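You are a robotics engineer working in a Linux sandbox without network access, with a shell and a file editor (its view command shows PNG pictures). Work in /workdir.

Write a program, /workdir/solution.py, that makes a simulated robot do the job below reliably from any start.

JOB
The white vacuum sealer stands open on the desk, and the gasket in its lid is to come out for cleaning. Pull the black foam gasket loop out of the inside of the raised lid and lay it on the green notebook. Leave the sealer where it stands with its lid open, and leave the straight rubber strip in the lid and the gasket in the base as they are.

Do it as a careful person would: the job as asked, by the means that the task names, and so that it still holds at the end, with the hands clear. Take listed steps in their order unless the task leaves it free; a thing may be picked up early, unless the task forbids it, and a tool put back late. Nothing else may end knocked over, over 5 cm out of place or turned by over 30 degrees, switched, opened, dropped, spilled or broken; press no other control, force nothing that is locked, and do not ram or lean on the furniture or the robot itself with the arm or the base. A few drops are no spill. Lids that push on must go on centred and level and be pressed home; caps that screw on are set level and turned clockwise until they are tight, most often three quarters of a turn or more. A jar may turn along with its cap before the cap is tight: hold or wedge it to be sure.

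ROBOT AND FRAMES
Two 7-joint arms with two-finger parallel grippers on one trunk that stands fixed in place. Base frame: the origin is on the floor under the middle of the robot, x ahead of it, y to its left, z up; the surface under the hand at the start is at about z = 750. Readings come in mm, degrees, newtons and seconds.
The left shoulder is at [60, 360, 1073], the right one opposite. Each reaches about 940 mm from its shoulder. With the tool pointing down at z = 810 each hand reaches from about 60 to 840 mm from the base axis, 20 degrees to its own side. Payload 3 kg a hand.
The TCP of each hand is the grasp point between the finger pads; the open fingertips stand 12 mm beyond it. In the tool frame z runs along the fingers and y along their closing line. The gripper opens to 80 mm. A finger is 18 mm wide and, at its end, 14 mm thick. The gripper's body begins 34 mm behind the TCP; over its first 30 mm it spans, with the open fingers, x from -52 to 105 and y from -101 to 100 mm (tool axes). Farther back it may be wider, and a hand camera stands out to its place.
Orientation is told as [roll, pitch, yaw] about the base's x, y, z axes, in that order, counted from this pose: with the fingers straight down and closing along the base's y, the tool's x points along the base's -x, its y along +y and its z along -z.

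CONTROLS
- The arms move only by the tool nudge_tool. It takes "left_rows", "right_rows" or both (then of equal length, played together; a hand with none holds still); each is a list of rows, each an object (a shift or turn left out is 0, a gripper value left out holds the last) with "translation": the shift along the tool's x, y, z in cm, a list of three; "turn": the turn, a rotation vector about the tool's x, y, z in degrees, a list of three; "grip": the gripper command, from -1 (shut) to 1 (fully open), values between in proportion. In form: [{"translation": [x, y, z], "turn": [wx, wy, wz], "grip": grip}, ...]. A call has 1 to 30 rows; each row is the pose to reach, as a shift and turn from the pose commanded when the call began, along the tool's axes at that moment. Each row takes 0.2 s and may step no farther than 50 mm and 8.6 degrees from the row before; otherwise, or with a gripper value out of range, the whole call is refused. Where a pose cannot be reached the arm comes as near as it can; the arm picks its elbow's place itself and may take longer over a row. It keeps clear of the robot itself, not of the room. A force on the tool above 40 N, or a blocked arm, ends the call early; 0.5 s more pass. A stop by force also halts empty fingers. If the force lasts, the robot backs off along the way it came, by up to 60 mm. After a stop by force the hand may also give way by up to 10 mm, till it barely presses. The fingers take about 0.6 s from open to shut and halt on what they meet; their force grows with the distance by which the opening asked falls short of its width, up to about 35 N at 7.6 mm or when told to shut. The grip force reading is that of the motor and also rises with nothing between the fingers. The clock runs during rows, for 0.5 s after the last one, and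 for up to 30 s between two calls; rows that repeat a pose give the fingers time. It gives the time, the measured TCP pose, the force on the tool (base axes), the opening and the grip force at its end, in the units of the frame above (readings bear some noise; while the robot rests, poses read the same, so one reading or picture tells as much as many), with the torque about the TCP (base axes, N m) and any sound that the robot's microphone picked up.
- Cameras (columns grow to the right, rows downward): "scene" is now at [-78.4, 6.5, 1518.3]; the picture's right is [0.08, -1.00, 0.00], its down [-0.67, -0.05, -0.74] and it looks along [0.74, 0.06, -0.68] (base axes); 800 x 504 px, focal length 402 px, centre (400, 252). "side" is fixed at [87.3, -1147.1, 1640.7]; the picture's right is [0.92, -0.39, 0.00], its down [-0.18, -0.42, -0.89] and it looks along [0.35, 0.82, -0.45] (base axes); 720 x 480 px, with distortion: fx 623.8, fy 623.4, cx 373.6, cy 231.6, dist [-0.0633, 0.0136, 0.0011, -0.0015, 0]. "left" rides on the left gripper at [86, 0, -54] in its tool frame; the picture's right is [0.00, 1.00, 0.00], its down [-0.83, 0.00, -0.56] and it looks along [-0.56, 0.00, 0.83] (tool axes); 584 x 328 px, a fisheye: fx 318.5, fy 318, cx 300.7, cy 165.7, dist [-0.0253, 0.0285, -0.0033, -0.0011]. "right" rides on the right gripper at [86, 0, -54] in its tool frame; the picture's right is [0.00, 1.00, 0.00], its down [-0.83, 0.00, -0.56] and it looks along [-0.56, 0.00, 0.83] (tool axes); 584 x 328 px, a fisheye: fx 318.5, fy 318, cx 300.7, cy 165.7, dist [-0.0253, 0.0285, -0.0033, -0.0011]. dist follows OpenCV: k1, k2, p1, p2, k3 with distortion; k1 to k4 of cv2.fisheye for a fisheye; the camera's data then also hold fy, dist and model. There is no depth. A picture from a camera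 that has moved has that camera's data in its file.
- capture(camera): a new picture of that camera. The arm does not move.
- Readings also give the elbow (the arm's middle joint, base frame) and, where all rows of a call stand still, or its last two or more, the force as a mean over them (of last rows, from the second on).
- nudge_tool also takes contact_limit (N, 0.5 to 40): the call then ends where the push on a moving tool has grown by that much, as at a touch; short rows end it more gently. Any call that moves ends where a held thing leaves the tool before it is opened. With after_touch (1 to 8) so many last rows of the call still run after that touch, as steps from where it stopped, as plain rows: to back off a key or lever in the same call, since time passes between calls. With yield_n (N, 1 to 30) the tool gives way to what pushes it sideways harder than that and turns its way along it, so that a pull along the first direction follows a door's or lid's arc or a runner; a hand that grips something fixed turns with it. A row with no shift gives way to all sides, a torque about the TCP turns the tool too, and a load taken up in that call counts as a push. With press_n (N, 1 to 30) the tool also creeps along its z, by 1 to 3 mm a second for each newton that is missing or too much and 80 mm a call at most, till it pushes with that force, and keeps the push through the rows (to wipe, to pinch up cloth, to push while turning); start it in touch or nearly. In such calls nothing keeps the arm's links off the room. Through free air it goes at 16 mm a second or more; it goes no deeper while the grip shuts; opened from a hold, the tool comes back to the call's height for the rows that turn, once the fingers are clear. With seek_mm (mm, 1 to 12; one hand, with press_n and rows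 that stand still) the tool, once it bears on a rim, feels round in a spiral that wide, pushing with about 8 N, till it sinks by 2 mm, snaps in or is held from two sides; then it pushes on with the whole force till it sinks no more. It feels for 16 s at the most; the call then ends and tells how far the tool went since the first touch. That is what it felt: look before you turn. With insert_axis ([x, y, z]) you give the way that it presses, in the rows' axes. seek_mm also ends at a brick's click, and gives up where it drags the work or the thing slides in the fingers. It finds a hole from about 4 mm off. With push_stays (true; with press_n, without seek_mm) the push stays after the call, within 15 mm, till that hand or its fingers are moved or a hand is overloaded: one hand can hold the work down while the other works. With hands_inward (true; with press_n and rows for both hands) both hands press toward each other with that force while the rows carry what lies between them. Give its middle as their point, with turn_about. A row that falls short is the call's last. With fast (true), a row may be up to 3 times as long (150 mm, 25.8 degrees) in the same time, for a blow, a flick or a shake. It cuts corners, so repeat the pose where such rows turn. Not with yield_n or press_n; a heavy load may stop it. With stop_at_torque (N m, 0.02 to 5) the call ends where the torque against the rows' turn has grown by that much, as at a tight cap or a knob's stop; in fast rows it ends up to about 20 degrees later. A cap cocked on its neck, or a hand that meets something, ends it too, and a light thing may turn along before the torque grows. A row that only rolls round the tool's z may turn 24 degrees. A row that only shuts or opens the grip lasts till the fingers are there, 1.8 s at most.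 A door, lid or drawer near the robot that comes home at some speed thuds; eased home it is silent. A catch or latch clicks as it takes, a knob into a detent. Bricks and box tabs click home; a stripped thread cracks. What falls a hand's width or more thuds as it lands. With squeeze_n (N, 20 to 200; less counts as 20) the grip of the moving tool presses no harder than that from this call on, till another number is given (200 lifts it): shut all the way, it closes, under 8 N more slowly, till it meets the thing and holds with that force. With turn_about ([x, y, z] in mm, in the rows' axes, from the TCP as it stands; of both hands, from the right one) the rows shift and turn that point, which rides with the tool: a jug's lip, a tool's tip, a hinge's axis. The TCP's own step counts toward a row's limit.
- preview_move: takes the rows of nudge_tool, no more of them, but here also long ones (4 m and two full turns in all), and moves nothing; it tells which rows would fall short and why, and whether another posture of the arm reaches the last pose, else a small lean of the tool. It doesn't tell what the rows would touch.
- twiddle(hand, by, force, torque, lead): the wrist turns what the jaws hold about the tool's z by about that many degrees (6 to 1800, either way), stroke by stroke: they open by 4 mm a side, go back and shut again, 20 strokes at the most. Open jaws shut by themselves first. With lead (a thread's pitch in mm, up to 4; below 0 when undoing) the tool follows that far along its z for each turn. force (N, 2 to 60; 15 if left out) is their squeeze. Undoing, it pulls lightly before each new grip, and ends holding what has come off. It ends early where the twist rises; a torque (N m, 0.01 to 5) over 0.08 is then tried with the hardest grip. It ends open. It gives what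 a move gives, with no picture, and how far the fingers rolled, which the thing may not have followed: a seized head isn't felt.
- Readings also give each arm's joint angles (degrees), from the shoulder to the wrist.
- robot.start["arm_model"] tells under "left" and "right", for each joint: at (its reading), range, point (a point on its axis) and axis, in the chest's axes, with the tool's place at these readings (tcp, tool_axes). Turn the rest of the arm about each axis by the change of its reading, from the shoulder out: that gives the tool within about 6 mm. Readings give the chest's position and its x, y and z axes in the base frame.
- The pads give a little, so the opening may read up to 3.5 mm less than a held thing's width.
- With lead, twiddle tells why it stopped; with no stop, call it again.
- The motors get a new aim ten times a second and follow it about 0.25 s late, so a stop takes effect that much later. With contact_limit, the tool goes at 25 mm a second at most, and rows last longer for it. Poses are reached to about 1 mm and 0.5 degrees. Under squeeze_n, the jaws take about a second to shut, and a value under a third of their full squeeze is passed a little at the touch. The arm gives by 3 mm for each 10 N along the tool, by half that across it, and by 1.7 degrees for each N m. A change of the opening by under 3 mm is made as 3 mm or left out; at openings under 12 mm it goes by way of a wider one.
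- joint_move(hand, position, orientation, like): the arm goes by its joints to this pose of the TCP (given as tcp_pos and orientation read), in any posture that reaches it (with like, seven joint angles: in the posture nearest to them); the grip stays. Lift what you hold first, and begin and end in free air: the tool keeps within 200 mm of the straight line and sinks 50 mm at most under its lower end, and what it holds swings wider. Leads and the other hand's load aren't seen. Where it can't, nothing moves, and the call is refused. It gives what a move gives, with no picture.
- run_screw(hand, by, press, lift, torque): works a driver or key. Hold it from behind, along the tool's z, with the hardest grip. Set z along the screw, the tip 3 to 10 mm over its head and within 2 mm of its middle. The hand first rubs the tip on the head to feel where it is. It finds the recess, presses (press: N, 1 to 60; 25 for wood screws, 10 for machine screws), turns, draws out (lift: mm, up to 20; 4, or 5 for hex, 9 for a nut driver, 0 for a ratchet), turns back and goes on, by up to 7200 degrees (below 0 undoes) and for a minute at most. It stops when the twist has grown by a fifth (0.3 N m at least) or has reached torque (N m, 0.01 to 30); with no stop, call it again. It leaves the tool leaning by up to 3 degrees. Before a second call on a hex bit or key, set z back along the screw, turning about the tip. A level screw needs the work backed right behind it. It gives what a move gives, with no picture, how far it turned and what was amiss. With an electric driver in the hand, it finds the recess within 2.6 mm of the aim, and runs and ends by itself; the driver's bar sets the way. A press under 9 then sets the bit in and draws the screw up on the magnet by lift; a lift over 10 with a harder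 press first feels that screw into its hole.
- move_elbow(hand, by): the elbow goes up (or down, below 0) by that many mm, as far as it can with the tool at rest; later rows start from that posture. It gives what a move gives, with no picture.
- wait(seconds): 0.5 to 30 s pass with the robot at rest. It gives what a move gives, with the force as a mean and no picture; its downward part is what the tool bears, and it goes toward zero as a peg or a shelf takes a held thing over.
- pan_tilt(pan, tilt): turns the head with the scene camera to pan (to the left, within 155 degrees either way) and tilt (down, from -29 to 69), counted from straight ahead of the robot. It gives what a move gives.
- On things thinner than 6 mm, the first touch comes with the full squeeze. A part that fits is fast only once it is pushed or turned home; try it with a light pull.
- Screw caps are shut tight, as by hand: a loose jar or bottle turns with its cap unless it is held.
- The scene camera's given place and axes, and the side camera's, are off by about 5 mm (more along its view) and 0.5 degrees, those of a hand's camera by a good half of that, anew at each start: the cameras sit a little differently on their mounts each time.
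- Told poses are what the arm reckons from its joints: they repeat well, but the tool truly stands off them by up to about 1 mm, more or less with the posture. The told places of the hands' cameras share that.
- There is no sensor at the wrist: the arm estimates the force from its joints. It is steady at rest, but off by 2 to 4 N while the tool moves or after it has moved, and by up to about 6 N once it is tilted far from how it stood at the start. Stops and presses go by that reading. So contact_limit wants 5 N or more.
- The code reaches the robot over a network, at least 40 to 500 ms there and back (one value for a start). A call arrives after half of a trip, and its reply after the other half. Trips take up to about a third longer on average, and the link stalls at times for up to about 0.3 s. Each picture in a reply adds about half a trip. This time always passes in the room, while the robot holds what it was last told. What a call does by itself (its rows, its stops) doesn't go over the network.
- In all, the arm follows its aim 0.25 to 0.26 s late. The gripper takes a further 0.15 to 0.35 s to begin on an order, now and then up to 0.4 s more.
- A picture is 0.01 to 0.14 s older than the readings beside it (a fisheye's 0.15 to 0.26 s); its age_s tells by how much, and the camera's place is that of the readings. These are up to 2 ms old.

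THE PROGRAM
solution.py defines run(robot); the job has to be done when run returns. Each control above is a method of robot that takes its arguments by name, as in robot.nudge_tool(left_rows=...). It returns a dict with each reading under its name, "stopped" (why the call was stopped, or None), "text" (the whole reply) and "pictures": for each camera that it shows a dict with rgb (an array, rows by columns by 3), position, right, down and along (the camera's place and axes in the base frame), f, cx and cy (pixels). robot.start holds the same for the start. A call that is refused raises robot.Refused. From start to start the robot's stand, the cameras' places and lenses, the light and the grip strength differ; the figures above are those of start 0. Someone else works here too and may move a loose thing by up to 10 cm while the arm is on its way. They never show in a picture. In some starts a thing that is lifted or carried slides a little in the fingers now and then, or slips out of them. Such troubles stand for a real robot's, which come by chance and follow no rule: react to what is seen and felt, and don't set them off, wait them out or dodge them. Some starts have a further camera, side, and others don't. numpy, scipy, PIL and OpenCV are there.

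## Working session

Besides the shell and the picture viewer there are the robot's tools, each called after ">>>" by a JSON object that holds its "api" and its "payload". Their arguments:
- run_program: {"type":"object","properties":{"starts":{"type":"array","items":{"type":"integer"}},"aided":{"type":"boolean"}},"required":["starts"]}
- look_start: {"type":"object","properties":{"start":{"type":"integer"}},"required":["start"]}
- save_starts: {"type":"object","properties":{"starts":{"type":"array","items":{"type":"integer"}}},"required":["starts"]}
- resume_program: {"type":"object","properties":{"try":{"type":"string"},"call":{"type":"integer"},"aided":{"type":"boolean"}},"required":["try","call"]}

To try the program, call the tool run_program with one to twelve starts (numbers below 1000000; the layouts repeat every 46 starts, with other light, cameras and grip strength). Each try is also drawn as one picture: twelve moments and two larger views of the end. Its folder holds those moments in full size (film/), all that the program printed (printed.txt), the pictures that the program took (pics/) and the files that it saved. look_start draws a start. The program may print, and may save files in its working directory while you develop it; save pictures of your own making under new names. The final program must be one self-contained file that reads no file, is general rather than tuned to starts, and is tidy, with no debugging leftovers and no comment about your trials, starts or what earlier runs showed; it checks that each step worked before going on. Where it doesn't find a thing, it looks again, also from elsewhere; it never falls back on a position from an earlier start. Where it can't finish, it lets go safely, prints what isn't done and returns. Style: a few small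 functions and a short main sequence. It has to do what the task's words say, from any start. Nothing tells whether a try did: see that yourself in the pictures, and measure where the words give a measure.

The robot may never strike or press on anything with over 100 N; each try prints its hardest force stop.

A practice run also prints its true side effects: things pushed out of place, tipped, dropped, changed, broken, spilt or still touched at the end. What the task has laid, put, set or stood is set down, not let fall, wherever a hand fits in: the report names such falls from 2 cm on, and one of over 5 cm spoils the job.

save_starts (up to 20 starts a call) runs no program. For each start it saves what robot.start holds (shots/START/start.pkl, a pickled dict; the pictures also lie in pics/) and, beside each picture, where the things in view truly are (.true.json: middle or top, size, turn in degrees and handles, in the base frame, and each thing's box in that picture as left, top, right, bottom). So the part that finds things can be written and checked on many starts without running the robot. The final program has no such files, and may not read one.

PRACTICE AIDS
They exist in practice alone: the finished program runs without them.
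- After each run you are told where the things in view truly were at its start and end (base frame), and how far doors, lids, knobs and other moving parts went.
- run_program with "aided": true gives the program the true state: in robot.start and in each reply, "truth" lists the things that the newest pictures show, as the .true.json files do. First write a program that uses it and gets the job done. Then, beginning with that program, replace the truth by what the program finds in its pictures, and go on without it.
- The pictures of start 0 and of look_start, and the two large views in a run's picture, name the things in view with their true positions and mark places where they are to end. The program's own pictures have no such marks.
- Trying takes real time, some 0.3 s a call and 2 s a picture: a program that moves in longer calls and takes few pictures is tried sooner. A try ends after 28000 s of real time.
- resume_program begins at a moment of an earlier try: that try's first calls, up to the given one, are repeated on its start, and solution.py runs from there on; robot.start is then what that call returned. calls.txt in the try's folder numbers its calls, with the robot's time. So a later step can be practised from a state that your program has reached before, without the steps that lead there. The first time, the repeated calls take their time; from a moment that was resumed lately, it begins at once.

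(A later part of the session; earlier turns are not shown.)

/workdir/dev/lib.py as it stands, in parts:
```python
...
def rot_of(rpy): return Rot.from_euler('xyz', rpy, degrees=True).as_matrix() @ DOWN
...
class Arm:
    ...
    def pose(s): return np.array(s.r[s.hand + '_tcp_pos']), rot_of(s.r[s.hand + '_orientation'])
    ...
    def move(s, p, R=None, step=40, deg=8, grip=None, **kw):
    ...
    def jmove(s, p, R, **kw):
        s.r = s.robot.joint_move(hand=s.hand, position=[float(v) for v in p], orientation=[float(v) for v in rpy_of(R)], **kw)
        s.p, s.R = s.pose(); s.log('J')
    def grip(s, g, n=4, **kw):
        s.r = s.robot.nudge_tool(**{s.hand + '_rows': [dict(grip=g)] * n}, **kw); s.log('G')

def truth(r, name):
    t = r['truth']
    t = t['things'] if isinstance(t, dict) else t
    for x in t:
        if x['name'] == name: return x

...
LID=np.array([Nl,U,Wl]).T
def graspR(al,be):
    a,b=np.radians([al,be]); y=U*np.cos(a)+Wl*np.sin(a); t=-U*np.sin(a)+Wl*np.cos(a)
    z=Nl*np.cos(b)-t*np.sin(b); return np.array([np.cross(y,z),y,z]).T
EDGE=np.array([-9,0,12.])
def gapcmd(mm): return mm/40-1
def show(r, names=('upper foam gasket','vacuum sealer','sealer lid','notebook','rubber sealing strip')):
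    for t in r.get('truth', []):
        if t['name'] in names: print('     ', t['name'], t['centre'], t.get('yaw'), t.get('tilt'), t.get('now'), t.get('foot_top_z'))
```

View /tmp/a.png

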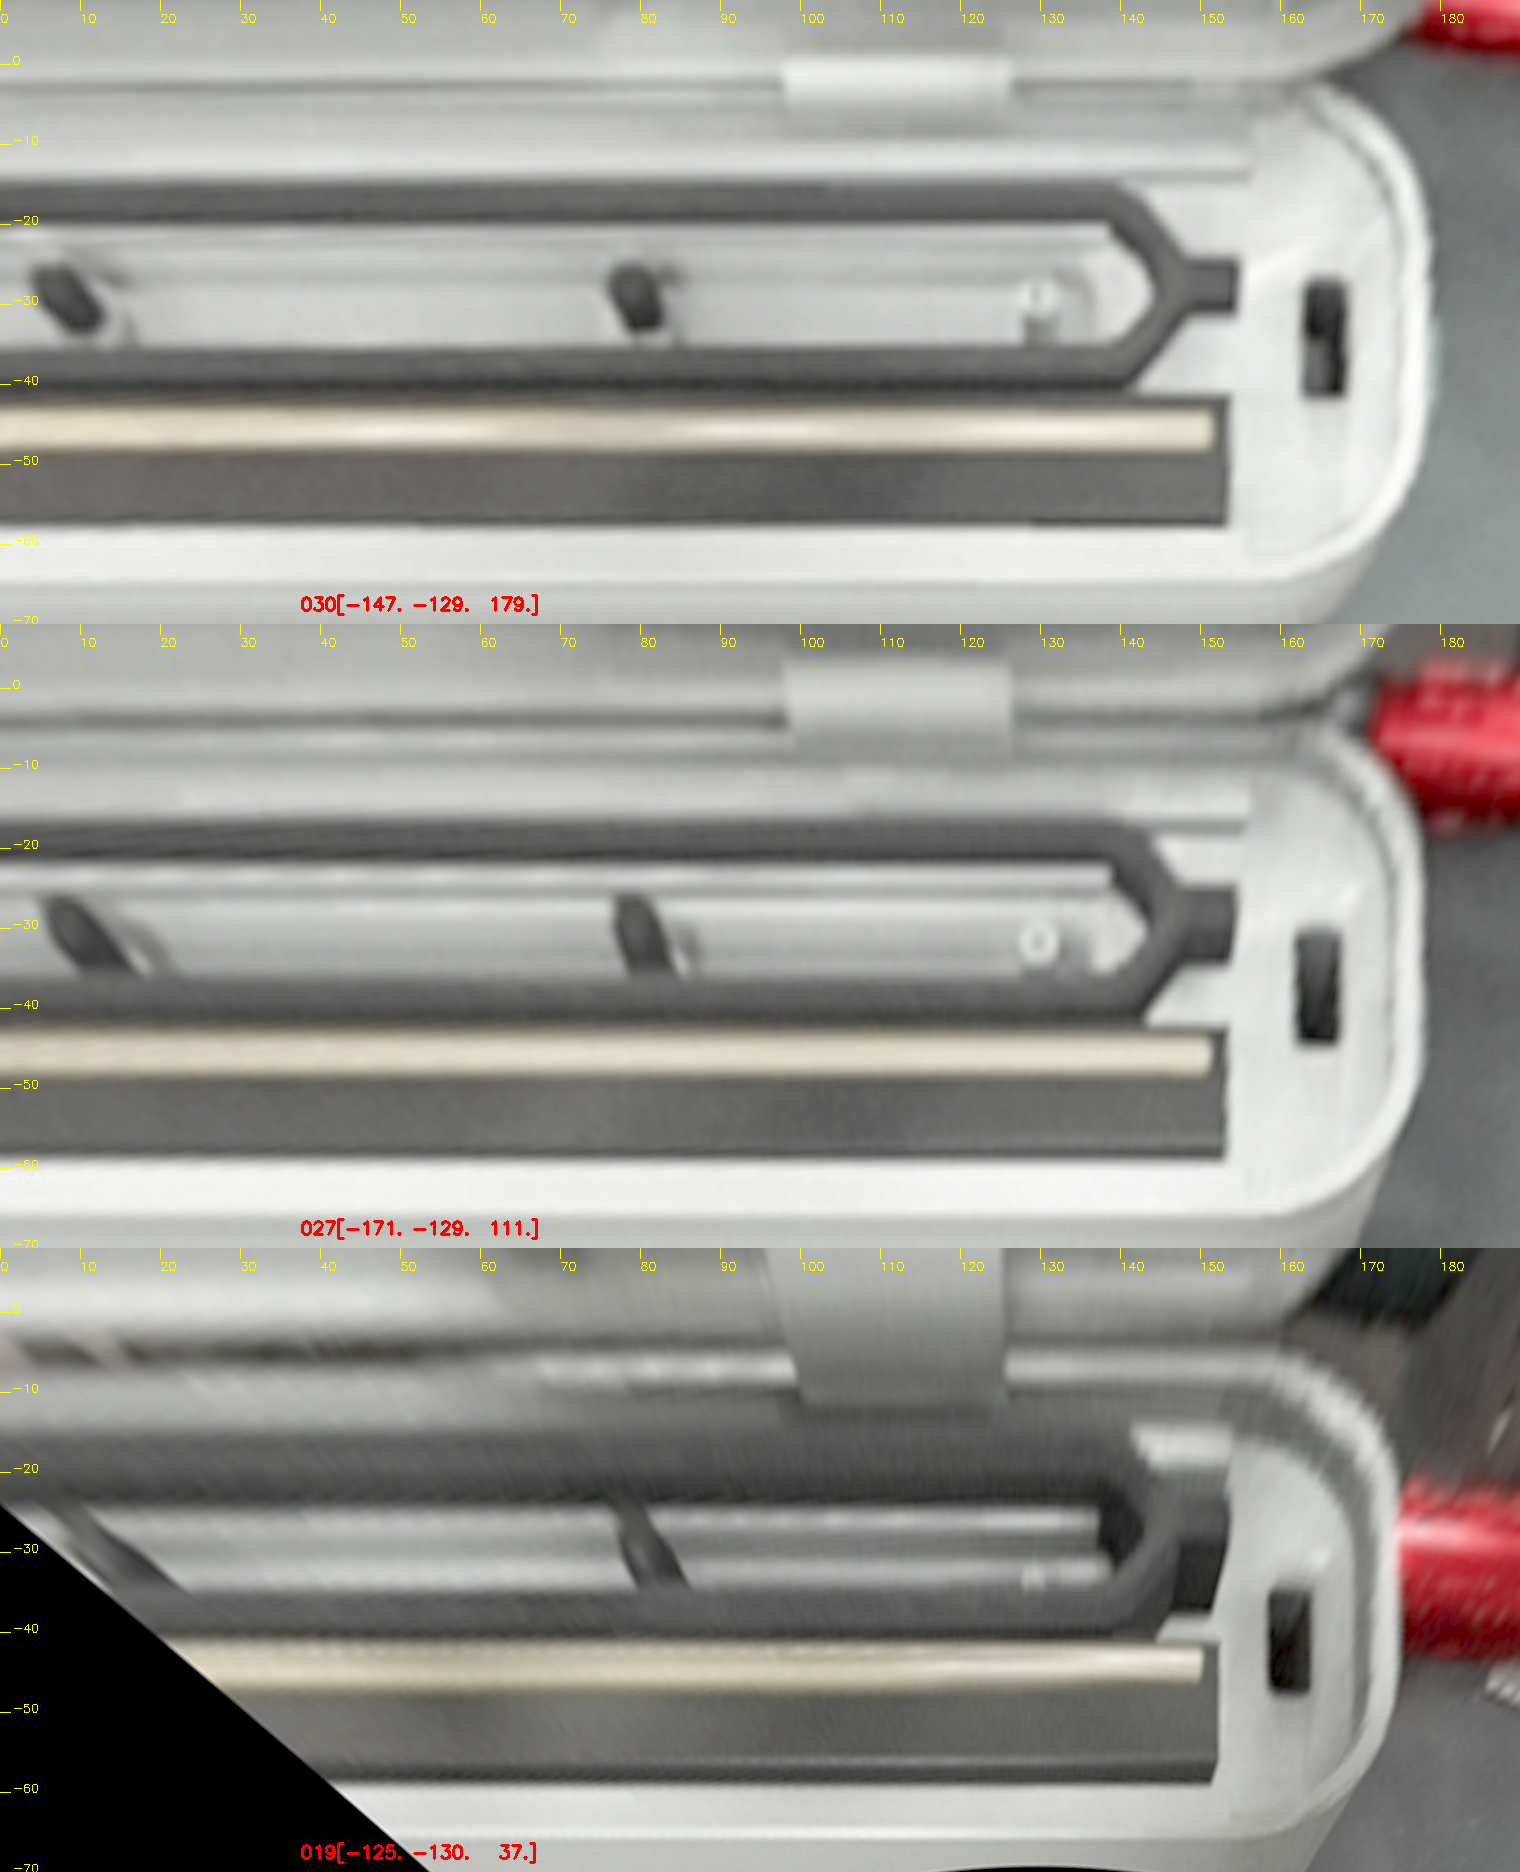

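```bash
cd /workdir && ls && cat dev/lib.py && cat dev/e5.py && cat dev/cam.py && cat dev/kin.py && cat dev/mont.py
```

```text
dev
pics
runs
shots
solution.py
start0
import json, pickle
import numpy as np, cv2
from scipy.spatial.transform import Rotation as Rot

DOWN = np.diag([-1.0, 1.0, -1.0])
UP = np.array([0, 0, 1.0])
def rot_of(rpy): return Rot.from_euler('xyz', rpy, degrees=True).as_matrix() @ DOWN
def rpy_of(R): return Rot.from_matrix(R @ DOWN).as_euler('xyz', degrees=True)
def unit(v): v = np.asarray(v, float); return v / np.linalg.norm(v)

class Arm:
    def __init__(s, robot, hand):
        s.robot, s.hand, s.r = robot, hand, robot.start
        s.p, s.R = s.pose()
    def pose(s): return np.array(s.r[s.hand + '_tcp_pos']), rot_of(s.r[s.hand + '_orientation'])
    def log(s, tag=''):
        r, h = s.r, s.hand
        print(tag, h, 't', r['time_s'], r[h+'_tcp_pos'], r[h+'_orientation'], 'F', r[h+'_ft_force'], 'gap', r[h+'_finger_gap'], r[h+'_gripper_force'], 'q', r[h+'_joint angles'], 'stop', r['stopped'], list(r.get('pictures') or []))
    def rows(s, p, R, step=40, deg=8, grip=None):
        d = s.R.T @ (np.asarray(p) - s.p); w = Rot.from_matrix(s.R.T @ R).as_rotvec(degrees=True)
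        n = int(max(1, np.ceil(np.linalg.norm(d) / step), np.ceil(np.linalg.norm(w) / deg)))
        rows = [dict(translation=(d * k / n / 10).tolist(), turn=(w * k / n).tolist()) for k in range(1, n + 1)]
        if grip is not None:
            for r in rows: r['grip'] = grip
        return rows
    def move(s, p, R=None, step=40, deg=8, grip=None, **kw):
        R = s.R if R is None else R
        p = np.asarray(p, float)
        while True:
            rows = s.rows(p, R, step, deg, grip)
            part = rows[:30]
            s.r = s.robot.nudge_tool(**{s.hand + '_rows': part}, **kw)
            if s.r['stopped']:
                s.p, s.R = s.pose(); s.log('STOPPED'); print(s.r['text'][:600]); return False
            s.p = s.p + s.R @ np.array(part[-1]['translation']) * 10
            s.R = s.R @ Rot.from_rotvec(part[-1]['turn'], degrees=True).as_matrix()
            if len(rows) <= 30: break
        s.log(); return True
    def jmove(s, p, R, **kw):
        s.r = s.robot.joint_move(hand=s.hand, position=[float(v) for v in p], orientation=[float(v) for v in rpy_of(R)], **kw)
        s.p, s.R = s.pose(); s.log('J')
    def grip(s, g, n=4, **kw):
        s.r = s.robot.nudge_tool(**{s.hand + '_rows': [dict(grip=g)] * n}, **kw); s.log('G')

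def truth(r, name):
    t = r['truth']
    t = t['things'] if isinstance(t, dict) else t
    for x in t:
        if x['name'] == name: return x

YAW=np.radians(7.6)
N=np.array([np.cos(YAW),np.sin(YAW),0]);U=np.array([-np.sin(YAW),np.cos(YAW),0]);W=np.array([0,0,1.])
T=np.radians(3); Wl=W*np.cos(T)+N*np.sin(T); Nl=N*np.cos(T)-W*np.sin(T)
LID=np.array([Nl,U,Wl]).T
def graspR(al,be):
    a,b=np.radians([al,be]); y=U*np.cos(a)+Wl*np.sin(a); t=-U*np.sin(a)+Wl*np.cos(a)
    z=Nl*np.cos(b)-t*np.sin(b); return np.array([np.cross(y,z),y,z]).T
EDGE=np.array([-9,0,12.])
def gapcmd(mm): return mm/40-1
def show(r, names=('upper foam gasket','vacuum sealer','sealer lid','notebook','rubber sealing strip')):
    for t in r.get('truth', []):
        if t['name'] in names: print('     ', t['name'], t['centre'], t.get('yaw'), t.get('tilt'), t.get('now'), t.get('foot_top_z'))
def run(robot):
    o = np.array(truth(robot.start, 'sealer lid')['pivot'])
    book = o + np.array([490 - 749, -120 - 16, 763 - 784])
    L = Arm(robot, 'left'); A = Arm(robot, 'right')
    L.move([450, 400, 1050])
    R = graspR(35, 44)
    tdir = -U * np.sin(np.radians(35)) + Wl * np.cos(np.radians(35))
    def at(n, u=-142.5, w=20.5): return o + LID @ np.array([n, u, w]) - R @ EDGE
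    def where():
        p, Rm = A.pose(); print('   edge', np.round(LID.T @ (p + Rm @ EDGE - o), 1), 'F', np.round(LID.T @ np.array(A.r['right_ft_force']), 1))
    def rest():
        A.r = robot.wait(seconds=0.5); where(); show(A.r, ('upper foam gasket', 'sealer lid'))
    def shot(c='right'):
        rest(); show(robot.capture(camera=c))
    A.jmove(at(-90, w=110), R, like=[35, 50, -25, 95, 125, 28, -75])
    A.move(at(-60) + 15 * tdir, R, grip=gapcmd(8.5))
    A.r = robot.wait(seconds=1); A.p, A.R = A.pose()
    A.move(at(-20) + 8 * tdir, R); shot()
    A.move(at(-2) + 1 * tdir, step=5); rest()
    A.move(at(4), step=2); shot()
    A.grip(-1); rest()
    p, Rm = A.pose()
    Gc = Rm.T @ (o + LID @ np.array([4.5, 0, 25]) - p); GR = Rm.T @ LID
    A.move(at(-15) + 3 * tdir, step=4); shot()
    A.move(at(-110) + 25 * W, step=20); shot()
    psi = np.radians(27)
    u = np.array([np.cos(psi), np.sin(psi), 0]); F = np.array([-W, u, np.cross(-W, u)]).T
    R2 = F @ GR.T
    def over(h): return book + W * (3 + h) - R2 @ Gc
    A.move(over(35), R2, step=20, deg=5); shot(); show(robot.capture(camera='scene')); show(robot.capture(camera='side'))
    A.move(over(1), R2, step=6); shot()
    A.grip(gapcmd(10)); shot()
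    A.move(over(60), R2, step=10); shot()
    A.move(over(150) + [0, -100, 0], R2, grip=1); show(robot.capture(camera='scene'))
    def view(u, pitch, dist, yaw=0):
        R = rot_of([0, pitch, 7.6 + yaw])
        look = R @ np.array([-0.563, 0, 0.826])
        cam = o + U * u + W * 28 - look * dist
        if view.first: A.jmove(cam - R @ np.array([86, 0, -54]) + 60 * W, R, like=[40, 45, -25, 100, -50, 0, 70]); view.first = False
        A.move(cam - R @ np.array([86, 0, -54]), R); robot.wait(seconds=0.5); robot.capture(camera='right')
    view.first = True
    view(-140, -10, 160); view(-140, -30, 150); view(-140, -47, 125); view(-80, -47, 125); view(-20, -47, 125); view(-200, -47, 125); view(-140, -35, 150, 35)
import json,cv2,numpy as np
from scipy.spatial.transform import Rotation as Rot
def load(path):
    c=json.load(open(path.replace('.png','.json')))
    c={k:(np.array(v) if isinstance(v,list) else v) for k,v in c.items()}
    c['rgb']=cv2.imread(path)[:,:,::-1].copy(); return c
def project(c,P):
    Q=(np.asarray(P,float)-c['position'])@np.array([c['right'],c['down'],c['along']]).T
    if c.get('model')=='fisheye':
        r=np.hypot(Q[...,0],Q[...,1])+1e-9; t=np.arctan2(r,Q[...,2]); k=c['dist']
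        s=t*(1+k[0]*t**2+k[1]*t**4+k[2]*t**6+k[3]*t**8)/r
        x,y=Q[...,0]*s,Q[...,1]*s
    else:
        x,y=Q[...,0]/Q[...,2],Q[...,1]/Q[...,2]
        if 'dist' in c:
            k1,k2,p1,p2,k3=c['dist']; r2=x*x+y*y; g=1+k1*r2+k2*r2*r2+k3*r2**3
            x,y=x*g+2*p1*x*y+p2*(r2+2*x*x),y*g+p1*(r2+2*y*y)+2*p2*x*y
    return np.stack([c['cx']+c['f']*x,c['cy']+c.get('fy',c['f'])*y],-1)
def ray(c,px):
    px=np.asarray(px,float)
    x,y=(px[...,0]-c['cx'])/c['f'],(px[...,1]-c['cy'])/c.get('fy',c['f'])
    if c.get('model')=='fisheye':
        d=np.hypot(x,y)+1e-9;t=d.copy();k=c['dist']
        for _ in range(10): t=d/(1+k[0]*t**2+k[1]*t**4+k[2]*t**6+k[3]*t**8)
        v=np.stack([x/d*np.sin(t),y/d*np.sin(t),np.cos(t)],-1)
    else: v=np.stack([x,y,np.ones_like(x)],-1)
    v=v@np.array([c['right'],c['down'],c['along']]); return v/np.linalg.norm(v,axis=-1,keepdims=True)
def ortho(c,o,ex,ey,xs,ys):
    P=o+xs[None,:,None]*ex+ys[:,None,None]*ey
    m=project(c,P).astype(np.float32)
    return cv2.remap(c['rgb'],m[...,0],m[...,1],cv2.INTER_CUBIC)
def tri(obs):
    A=np.zeros((3,3));b=np.zeros(3)
    for c,px in obs:
        d=ray(c,px);M=np.eye(3)-np.outer(d,d);A+=M;b+=M@c['position']
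    p=np.linalg.solve(A,b)
    return p,[np.round(project(c,p)-px,1) for c,px in obs]
YAW=np.radians(7.6)
N=np.array([np.cos(YAW),np.sin(YAW),0]);U=np.array([-np.sin(YAW),np.cos(YAW),0]);W=np.array([0,0,1.])
def gam(i,g=0.55): return (255*(i/255.)**g).astype(np.uint8)
import pickle, numpy as np
from scipy.spatial.transform import Rotation as Rot
from scipy.optimize import least_squares
st=pickle.load(open('/workdir/shots/0/start.pkl','rb'))
CH=np.array([0,0,1073.])
def fk(hand,q,pts=False):
    m=st['arm_model'][hand]; R=np.eye(3); t=np.zeros(3); P=[]
    for a,p,ax,qi in zip(m['at'],m['point'],m['axis'],q):
        p=np.array(p); P.append(R@p+t+CH)
        Ri=Rot.from_rotvec(np.array(ax)/np.linalg.norm(ax)*np.radians(qi-a)).as_matrix()
        t=R@(p-Ri@p)+t; R=R@Ri
    out=R@np.array(m['tcp'])+t+CH, R@np.array(m['tool_axes']).T
    return (*out,P) if pts else out
def ik(hand,p,R,q0,w=1e-3,fix=None):
    rg=np.array(st['arm_model'][hand]['range'])
    def f(q):
        a,B=fk(hand,q)
        r=[a-p,Rot.from_matrix(B@R.T).as_rotvec()*200,w*(q-q0)]
        if fix: r.append([q[fix[0]]-fix[1]])
        return np.concatenate(r)
    s=least_squares(f,np.clip(q0,rg[:,0]+1e-3,rg[:,1]-1e-3),bounds=(rg[:,0],rg[:,1]),max_nfev=60)
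    return s.x,np.linalg.norm(s.fun[:6])
YAW=np.radians(7.6)
N=np.array([np.cos(YAW),np.sin(YAW),0]);U=np.array([-np.sin(YAW),np.cos(YAW),0]);W=np.array([0,0,1.])
T=np.radians(3); Wl=W*np.cos(T)+N*np.sin(T); Nl=N*np.cos(T)-W*np.sin(T)
def graspR(al,be):
    a,b=np.radians([al,be]); y=U*np.cos(a)+Wl*np.sin(a); t=-U*np.sin(a)+Wl*np.cos(a)
    z=Nl*np.cos(b)-t*np.sin(b); return np.array([np.cross(y,z),y,z]).T
STANDS=[np.array(v,float) for v in ([749,16,784],[799,-34,784],[799,66,784],[849,16,784],[799,16,784])]
import sys,cv2,numpy as np
# mont.py out scale cols rot files...
out,scale,cols,rot=sys.argv[1],float(sys.argv[2]),int(sys.argv[3]),int(sys.argv[4])
ims=[]
for f in sys.argv[5:]:
    i=cv2.imread(f)
    if rot: i=np.ascontiguousarray(np.rot90(i,rot))
    i=cv2.resize(i,None,fx=scale,fy=scale,interpolation=cv2.INTER_CUBIC if scale>1 else cv2.INTER_AREA)
    cv2.putText(i,'/'.join(f.split('/')[-3::2]),(5,15),0,0.5,(0,255,255),1)
    ims.append(i)
H=max(i.shape[0] for i in ims);W=max(i.shape[1] for i in ims)
ims=[cv2.copyMakeBorder(i,0,H-i.shape[0],0,W-i.shape[1],0) for i in ims]
while len(ims)%cols: ims.append(np.zeros_like(ims[0]))
cv2.imwrite(out,np.vstack([np.hstack(ims[r:r+cols]) for r in range(0,len(ims),cols)]))
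```

View /workdir/start0/pics/000_scene.png

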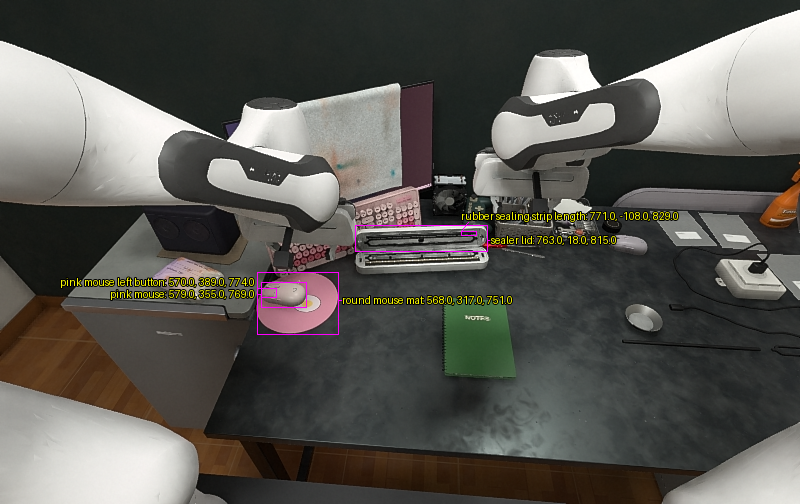

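```bash
cd /workdir && ls runs runs/005_start0 runs/005_start0/pics runs/010_start0/pics | head -120; cat runs/010_start0/printed.txt | cut -c1-220 | head -80
```

```text
runs:
004_start0
005_start0
006_start0
007_start0
008_start0
009_start0
010_start0

runs/005_start0:
calls.txt
film
film.png
pics
printed.txt
solution.py

runs/005_start0/pics:
000_left.json
000_left.png
000_right.json
000_right.png
000_scene.json
000_scene.png
000_side.json
000_side.png
005_right.json
005_right.png
008_right.json
008_right.png
012_right.json
012_right.png
016_right.json
016_right.png
019_right.json
019_right.png
023_right.json
023_right.png
027_right.json
027_right.png
030_right.json
030_right.png
034_right.json
034_right.png
037_right.json
037_right.png

runs/010_start0/pics:
000_left.json
000_left.png
000_right.json
000_right.png
000_scene.json
000_scene.png
000_side.json
000_side.png
009_right.json
009_right.png
015_right.json
015_right.png
021_right.json
021_right.png
024_right.json
024_right.png
029_right.json
029_right.png
030_scene.json
030_scene.png
031_side.json
031_side.png
034_right.json
034_right.png
038_right.json
038_right.png
042_right.json
042_right.png
044_scene.json
044_scene.png
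049_right.json
049_right.png
052_right.json
052_right.png
056_right.json
056_right.png
059_right.json
059_right.png
063_right.json
063_right.png
066_right.json
066_right.png
070_right.json
070_right.png
 left t 1.7 [449.8, 400.1, 1049.8] [-0.2, -0.1, 0.0] F [-0.6, 0.0, -2.3] gap 80.2 0.1 q [0.1, -26.2, -5.9, 148.5, -2.8, 57.5, -3.7] stop None []
J right t 5.7 [669.6, -139.6, 901.1] [43.7, -33.6, -22.1] F [-0.2, 0.1, -1.6] gap 80.2 0.1 q [44.4, 26.5, -24.4, 117.8, 129.9, 24.7, -87.2] stop None []
 right t 7.6 [697.2, -144.7, 822.2] [43.1, -33.4, -22.1] F [0.4, -0.8, -0.7] gap 8.7 0.1 q [41.7, 39.8, -24.1, 110.1, 135.3, 30.1, -89.8] stop None []
 right t 10.7 [735.4, -135.3, 814.3] [43.1, -33.4, -22.1] F [-3.0, -0.2, -1.3] gap 8.7 0.0 q [39.7, 45.7, -23.1, 101.1, 131.2, 28.6, -84.1] stop None []
   edge [ -20.3 -146.9   26.6] F [-2.8  0.3 -1.6]
      sealer lid [763.0, 18.0, 815.0] None None 93.0 None
      upper foam gasket [754.0, 16.0, 809.0] -82.0 87 None [796.0, 821.0]
      sealer lid [763.0, 18.0, 815.0] None None 93.0 None
      upper foam gasket [754.0, 16.0, 809.0] -82.0 87 None [796.0, 821.0]
      rubber sealing strip [754.0, 17.0, 829.0] -82.0 87 None [824.0, 833.0]
      vacuum sealer [720.0, 12.0, 768.0] -82.0 0 None [751.0, 784.0]
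 right t 14.0 [752.5, -128.7, 806.7] [43.1, -33.4, -22.1] F [-1.5, 0.1, -0.2] gap 8.7 0.1 q [38.9, 49.1, -22.6, 96.3, 129.9, 27.8, -81.7] stop None []
   edge [  -2.  -142.8   20.5] F [-1.5  0.3 -0.3]
      sealer lid [763.0, 18.0, 815.0] None None 93.0 None
      upper foam gasket [754.0, 16.0, 809.0] -82.0 87 None [796.0, 821.0]
 right t 16.9 [757.8, -127.7, 806.1] [43.1, -33.4, -22.1] F [-0.9, -1.0, 1.1] gap 8.7 0.1 q [38.6, 49.9, -22.5, 95.0, 129.2, 27.6, -80.8] stop None []
   edge [   3.9 -142.6   19.9] F [-1.  -0.9  0.9]
      sealer lid [764.0, 18.0, 814.0] None None 94.7 None
      upper foam gasket [754.0, 16.0, 809.0] -82.0 85 None [795.0, 822.0]
      sealer lid [764.0, 18.0, 814.0] None None 94.7 None
      upper foam gasket [754.0, 16.0, 809.0] -82.0 85 None [795.0, 822.0]
      rubber sealing strip [756.0, 17.0, 828.0] -82.0 85 None [824.0, 833.0]
      vacuum sealer [720.0, 12.0, 768.0] -82.0 0 None [751.0, 784.0]
G right t 20.4 [758.6, -127.7, 805.6] [43.1, -33.4, -21.6] F [0.2, -1.4, 1.0] gap 1.9 34.3 q [38.4, 50.0, -22.5, 95.0, 128.6, 27.9, -80.7] stop None []
   edge [   4.3 -142.6   19.5] F [ 0.1 -1.6  1. ]
      sealer lid [764.0, 19.0, 814.0] None None 95.1 None
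      upper foam gasket [754.0, 18.0, 809.0] -82.0 85 None [795.0, 822.0]
 right t 23.6 [739.7, -131.7, 808.7] [43.0, -33.4, -21.7] F [0.6, -0.7, -3.5] gap 1.9 35.1 q [39.4, 47.0, -22.8, 99.6, 131.0, 28.5, -83.8] stop None []
   edge [ -15.  -144.1   21.7] F [ 0.6 -0.9 -3.2]
      sealer lid [754.0, 16.0, 816.0] None None 96.3 None
      upper foam gasket [745.0, 15.0, 810.0] -86.0 84 None [795.0, 826.0]
      sealer lid [754.0, 16.0, 816.0] None None 96.3 None
      upper foam gasket [745.0, 15.0, 810.0] -86.0 84 None [795.0, 826.0]
      rubber sealing strip [746.0, 15.0, 830.0] -86.0 84 None [826.0, 835.0]
      vacuum sealer [709.0, 12.0, 769.0] -86.0 1 None [751.0, 787.0]
 right t 27.1 [645.4, -142.9, 837.6] [43.0, -33.4, -21.8] F [1.5, -1.8, -2.8] gap 1.9 35.6 q [44.9, 31.8, -24.7, 120.3, 140.0, 30.1, -96.3] stop None []
   edge [-111.4 -142.2   46.7] F [ 0.6 -1.2 -1. ]
      sealer lid [730.0, -16.0, 797.0] None None 100.0 None
      upper foam gasket [646.0, 4.0, 841.0] -84.0 86 None [827.0, 855.0]
      sealer lid [708.0, -11.0, 813.0] None None 100.0 None
      upper foam gasket [645.0, 4.0, 841.0] -84.0 86 None [826.0, 855.0]
      rubber sealing strip [690.0, -5.0, 783.0] -103.0 111 None [778.0, 788.0]
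      vacuum sealer [661.0, 0.0, 768.0] -103.0 0 None [752.0, 784.0]
      notebook [489.0, -120.0, 756.0] -90.0 0 None [750.0, 763.0]
 right t 34.1 [359.1, -181.6, 816.0] [0.5, 44.5, -97.3] F [0.1, -0.8, 1.0] gap 1.9 34.7 q [27.8, 5.8, -7.2, 161.6, 105.5, 40.4, 17.3] stop None []
   edge [-411.9 -142.5   -4.5] F [-0.  -0.6  1. ]
      sealer lid [708.0, -11.0, 813.0] None None 100.0 None
      upper foam gasket [490.0, -118.0, 800.0] -153.0 1 None [795.0, 805.0]
      sealer lid [708.0, -11.0, 813.0] None None 100.0 None
      upper foam gasket [490.0, -118.0, 800.0] -153.0 1 None [795.0, 805.0]
      notebook [489.0, -120.0, 756.0] -90.0 0 None [750.0, 763.0]
      sealer lid [708.0, -11.0, 813.0] None None 100.0 None
      upper foam gasket [490.0, -118.0, 800.0] -153.0 1 None [796.0, 805.0]
      notebook [489.0, -120.0, 756.0] -90.0 0 None [750.0, 763.0]
      sealer lid [708.0, -11.0, 813.0] None None 100.0 None
      upper foam gasket [490.0, -118.0, 800.0] -153.0 1 None [796.0, 805.0]
      notebook [489.0, -120.0, 756.0] -90.0 0 None [750.0, 763.0]
 right t 38.7 [360.2, -181.9, 781.9] [0.7, 44.5, -97.1] F [1.5, -1.1, 0.0] gap 1.9 35.0 q [27.2, 14.1, -7.2, 158.5, 110.5, 43.0, 10.3] stop None []
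   edge [-409.5 -142.8  -38.4] F [ 1.7 -1.2 -0.1]
      sealer lid [708.0, -11.0, 813.0] None None 100.0 None
      upper foam gasket [490.0, -118.0, 777.0] -153.0 4 None [764.0, 789.0]
      sealer lid [708.0, -11.0, 813.0] None None 100.0 None
      upper foam gasket [490.0, -118.0, 777.0] -153.0 4 None [764.0, 789.0]
      notebook [489.0, -120.0, 756.0] -90.0 0 None [750.0, 763.0]
G right t 42.4 [360.2, -181.8, 782.0] [-0.1, 44.4, -97.6] F [0.9, -0.5, 0.2] gap 9.9 0.1 q [27.2, 14.1, -7.2, 158.4, 109.8, 42.9, 11.2] stop None []
   edge [-409.6 -142.7  -38.4] F [ 0.8 -0.6  0.1]
      sealer lid [708.0, -11.0, 813.0] None None 100.0 None
      upper foam gasket [490.0, -118.0, 775.0] -152.0 5 None [760.0, 790.0]
      sealer lid [708.0, -11.0, 813.0] None None 100.0 None
      upper foam gasket [490.0, -118.0, 775.0] -152.0 5 None [760.0, 790.0]
      notebook [489.0, -120.0, 756.0] -90.0 0 None [750.0, 763.0]
 right t 46.2 [360.0, -182.1, 840.8] [-0.1, 44.4, -97.7] F [-1.3, -1.1, -0.7] gap 9.9 0.0 q [27.5, -0.1, -6.6, 163.4, 100.4, 38.7, 23.9] stop None []
   edge [-412.8 -143.    20.2] F [-1.5 -0.9 -0.7]
      sealer lid [708.0, -11.0, 813.0] None None 100.0 None
      upper foam gasket [490.0, -118.0, 775.0] -152.0 5 None [760.0, 790.0]
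      sealer lid [708.0, -11.0, 813.0] None None 100.0 None
      upper foam gasket [490.0, -118.0, 775.0] -152.0 5 None [760.0, 790.0]
      notebook [489.0, -120.0, 756.0] -90.0 0 None [750.0, 763.0]
 right t 49.6 [359.8, -282.4, 931.0] [0.0, 44.6, -97.6] F [-0.9, -1.0, -1.5] gap 80.2 0.0 q [12.9, -26.3, -17.4, 171.7, 56.8, 45.7, 49.1] stop None []
      sealer lid [708.0, -11.0, 813.0] None None 100.0 None
```

```bash
cd /workdir && mkdir -p /tmp/v && python dev/mont.py /tmp/v/a.png 1.0 3 2 runs/005_start0/pics/0{05,08,12,16,19,23,27,30,34,37}_right.png runs/010_start0/pics/0{09,15}_right.png
```

```text
(no output)
```

View /tmp/v/a.png

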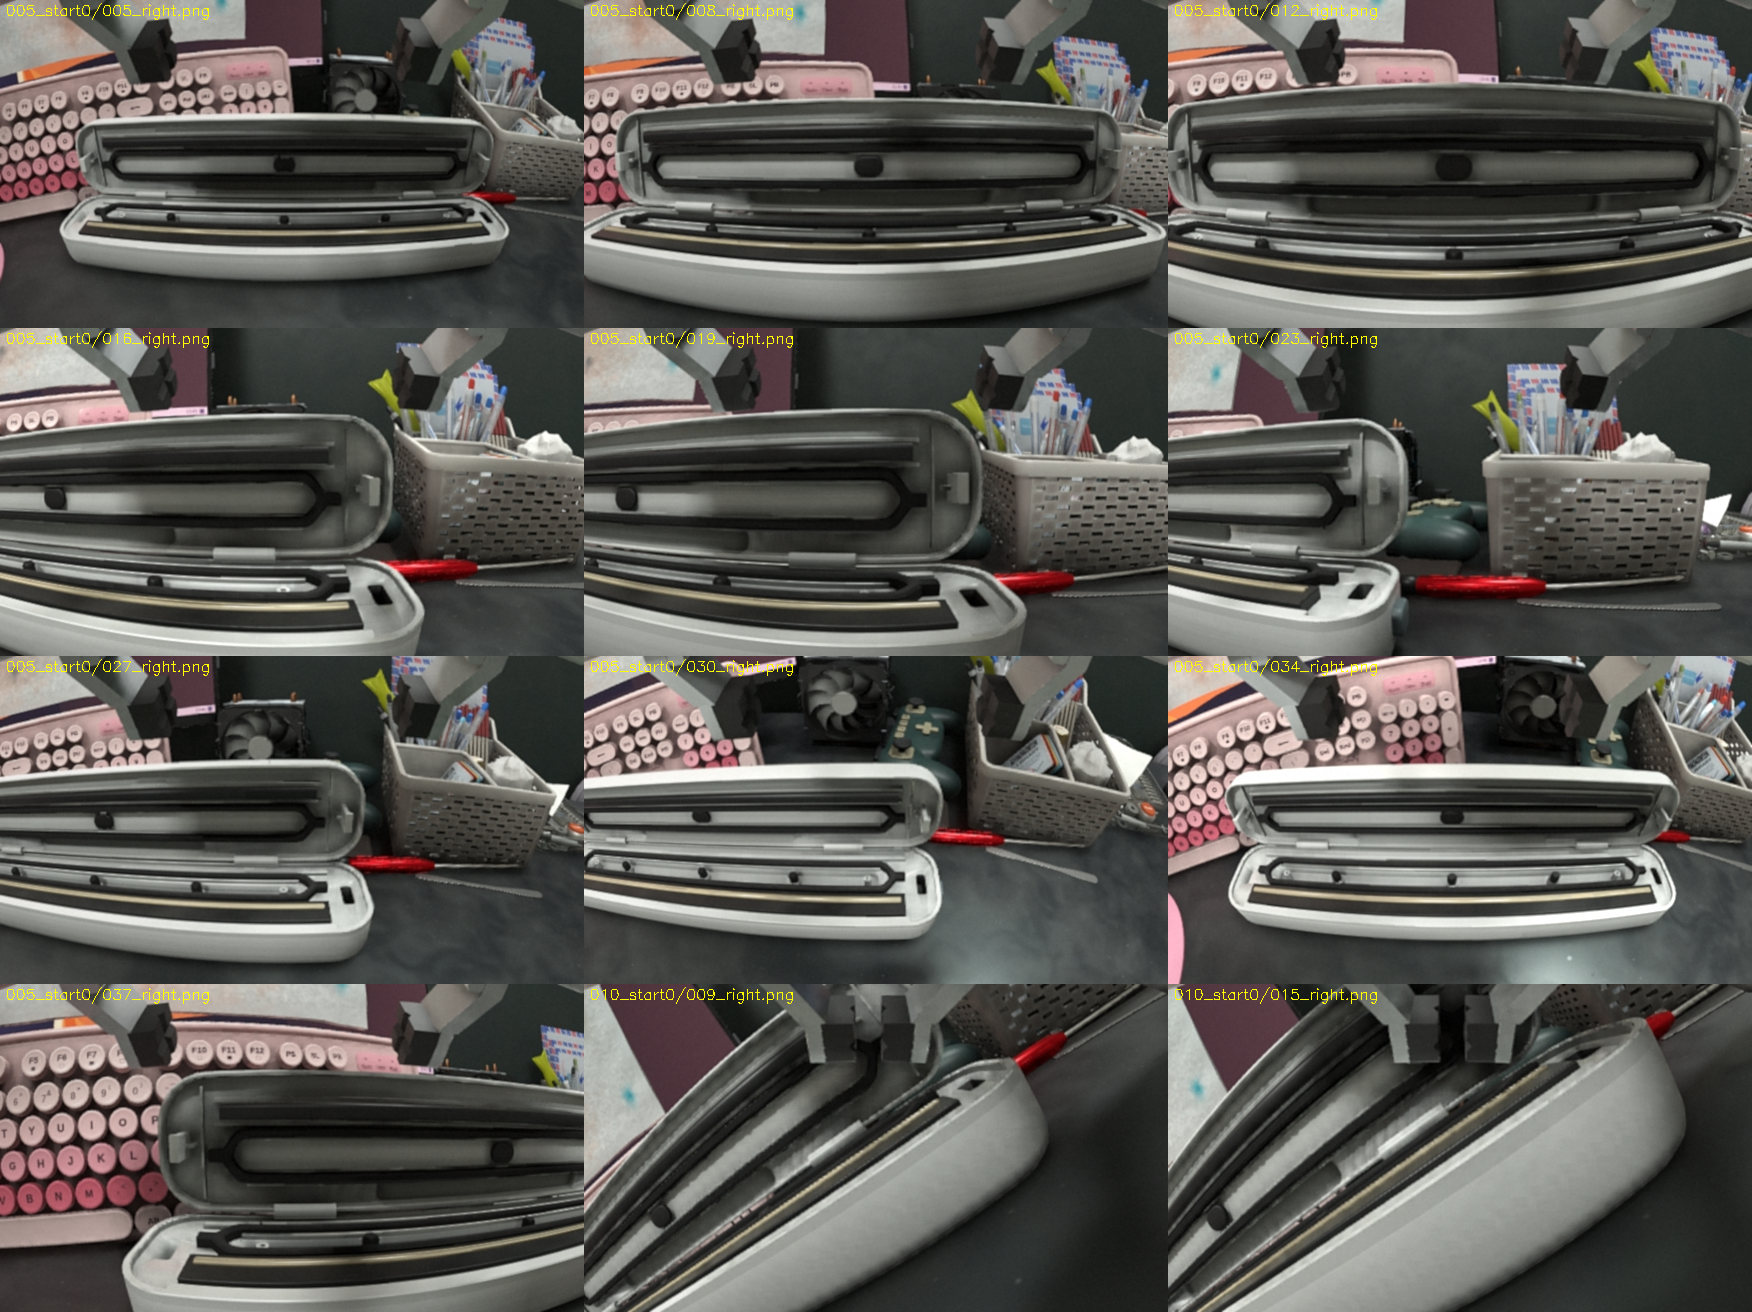

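```bash
cd /workdir && cat > dev/e6.py <<'EOF'
def holdR(phi, lam=0):
    f = np.radians(phi); z = np.sin(f) * N - np.cos(f) * W; y = np.cos(f) * N + np.sin(f) * W
    return np.array([U, y, z]).T @ Rot.from_euler('y', -lam, degrees=True).as_matrix()
def run(robot):
    o = np.array(truth(robot.start, 'sealer lid')['pivot'])
    book = o + np.array([490 - 749, -120 - 16, 763 - 784])
    L = Arm(robot, 'left'); A = Arm(robot, 'right')
    B = np.array([N, U, W]).T
    H = holdR(47); gap = 60
    heel = np.array([0, -gap / 2 - 14, 12.])
    def hat(n, u, w): return o + B @ np.array([n, u, w]) - H @ heel
    def hwhere(r):
        p, Rm = np.array(r['left_tcp_pos']), rot_of(r['left_orientation'])
        print('   heel', np.round(B.T @ (p + Rm @ heel - o), 1), 'F', np.round(B.T @ np.array(r['left_ft_force']), 1), 'M', r['left_moment'], 'gap', r['left_finger_gap'])
    A.move([520, -330, 1050])
    L.jmove(hat(-100, 10, 90), H, like=[20, 55, 10, 78, -90, 30, 15])
    L.move(hat(-70, 10, 25), H, grip=gapcmd(gap))
    L.r = robot.wait(seconds=1); L.p, L.R = L.pose(); hwhere(L.r); show(robot.capture(camera='left'))
    L.move(hat(-53, 10, 4), H, step=8); hwhere(robot.wait(seconds=0.5)); show(robot.capture(camera='left'))
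    L.r = robot.nudge_tool(left_rows=[dict(translation=[0, 0, 0])] * 12, press_n=20, push_stays=True, insert_axis=(H.T @ -W).tolist())
    print(L.r['text'][:900]); hwhere(L.r); hwhere(robot.wait(seconds=1)); show(robot.capture(camera='left')); robot.capture(camera='side')
    R = graspR(35, 44)
    tdir = -U * np.sin(np.radians(35)) + Wl * np.cos(np.radians(35))
    def at(n, u=-142.5, w=20.5): return o + LID @ np.array([n, u, w]) - R @ EDGE
    def where():
        p, Rm = A.pose(); print('   edge', np.round(LID.T @ (p + Rm @ EDGE - o), 1), 'F', np.round(LID.T @ np.array(A.r['right_ft_force']), 1)); hwhere(A.r)
    def rest():
        A.r = robot.wait(seconds=0.5); where(); show(A.r, ('upper foam gasket', 'sealer lid', 'vacuum sealer'))
    def shot(c='right'):
        rest(); show(robot.capture(camera=c))
    A.jmove(at(-90, w=110), R, like=[35, 50, -25, 95, 125, 28, -75])
    A.move(at(-60) + 15 * tdir, R, grip=gapcmd(8.5))
    A.r = robot.wait(seconds=1); A.p, A.R = A.pose(); shot(); robot.capture(camera='scene'); robot.capture(camera='side')
    A.move(at(-20) + 8 * tdir, R); shot()
    A.move(at(-2) + 1 * tdir, step=5); rest()
    A.move(at(4), step=2); shot()
    A.grip(-1); rest()
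    p, Rm = A.pose()
    Gc = Rm.T @ (o + LID @ np.array([4.5, 0, 25]) - p); GR = Rm.T @ LID
    for n in (2, 0, -2, -4, -6, -8, -10, -13, -16):
        A.move(at(n), step=2); rest()
    shot(); robot.capture(camera='left')
    L.p, L.R = L.pose()
    L.move(hat(-56, 10, 8), H, step=4); L.move(hat(-120, 40, 110), H); shot()
    A.move(at(-110) + 25 * W, step=20); shot()
    psi = np.radians(27)
    u = np.array([np.cos(psi), np.sin(psi), 0]); F = np.array([-W, u, np.cross(-W, u)]).T
    R2 = F @ GR.T
    def over(h): return book + W * (3 + h) - R2 @ Gc
    A.move(over(35), R2, step=20, deg=5); shot()
    A.move(over(1), R2, step=6); shot()
    A.grip(gapcmd(10)); shot()
    A.move(over(60), R2, step=10); shot()
    A.move(over(150) + [0, -100, 0], R2, grip=1); show(robot.capture(camera='scene'))
EOF
cat dev/lib.py dev/e6.py > solution.py
```

```text
(no output)
```

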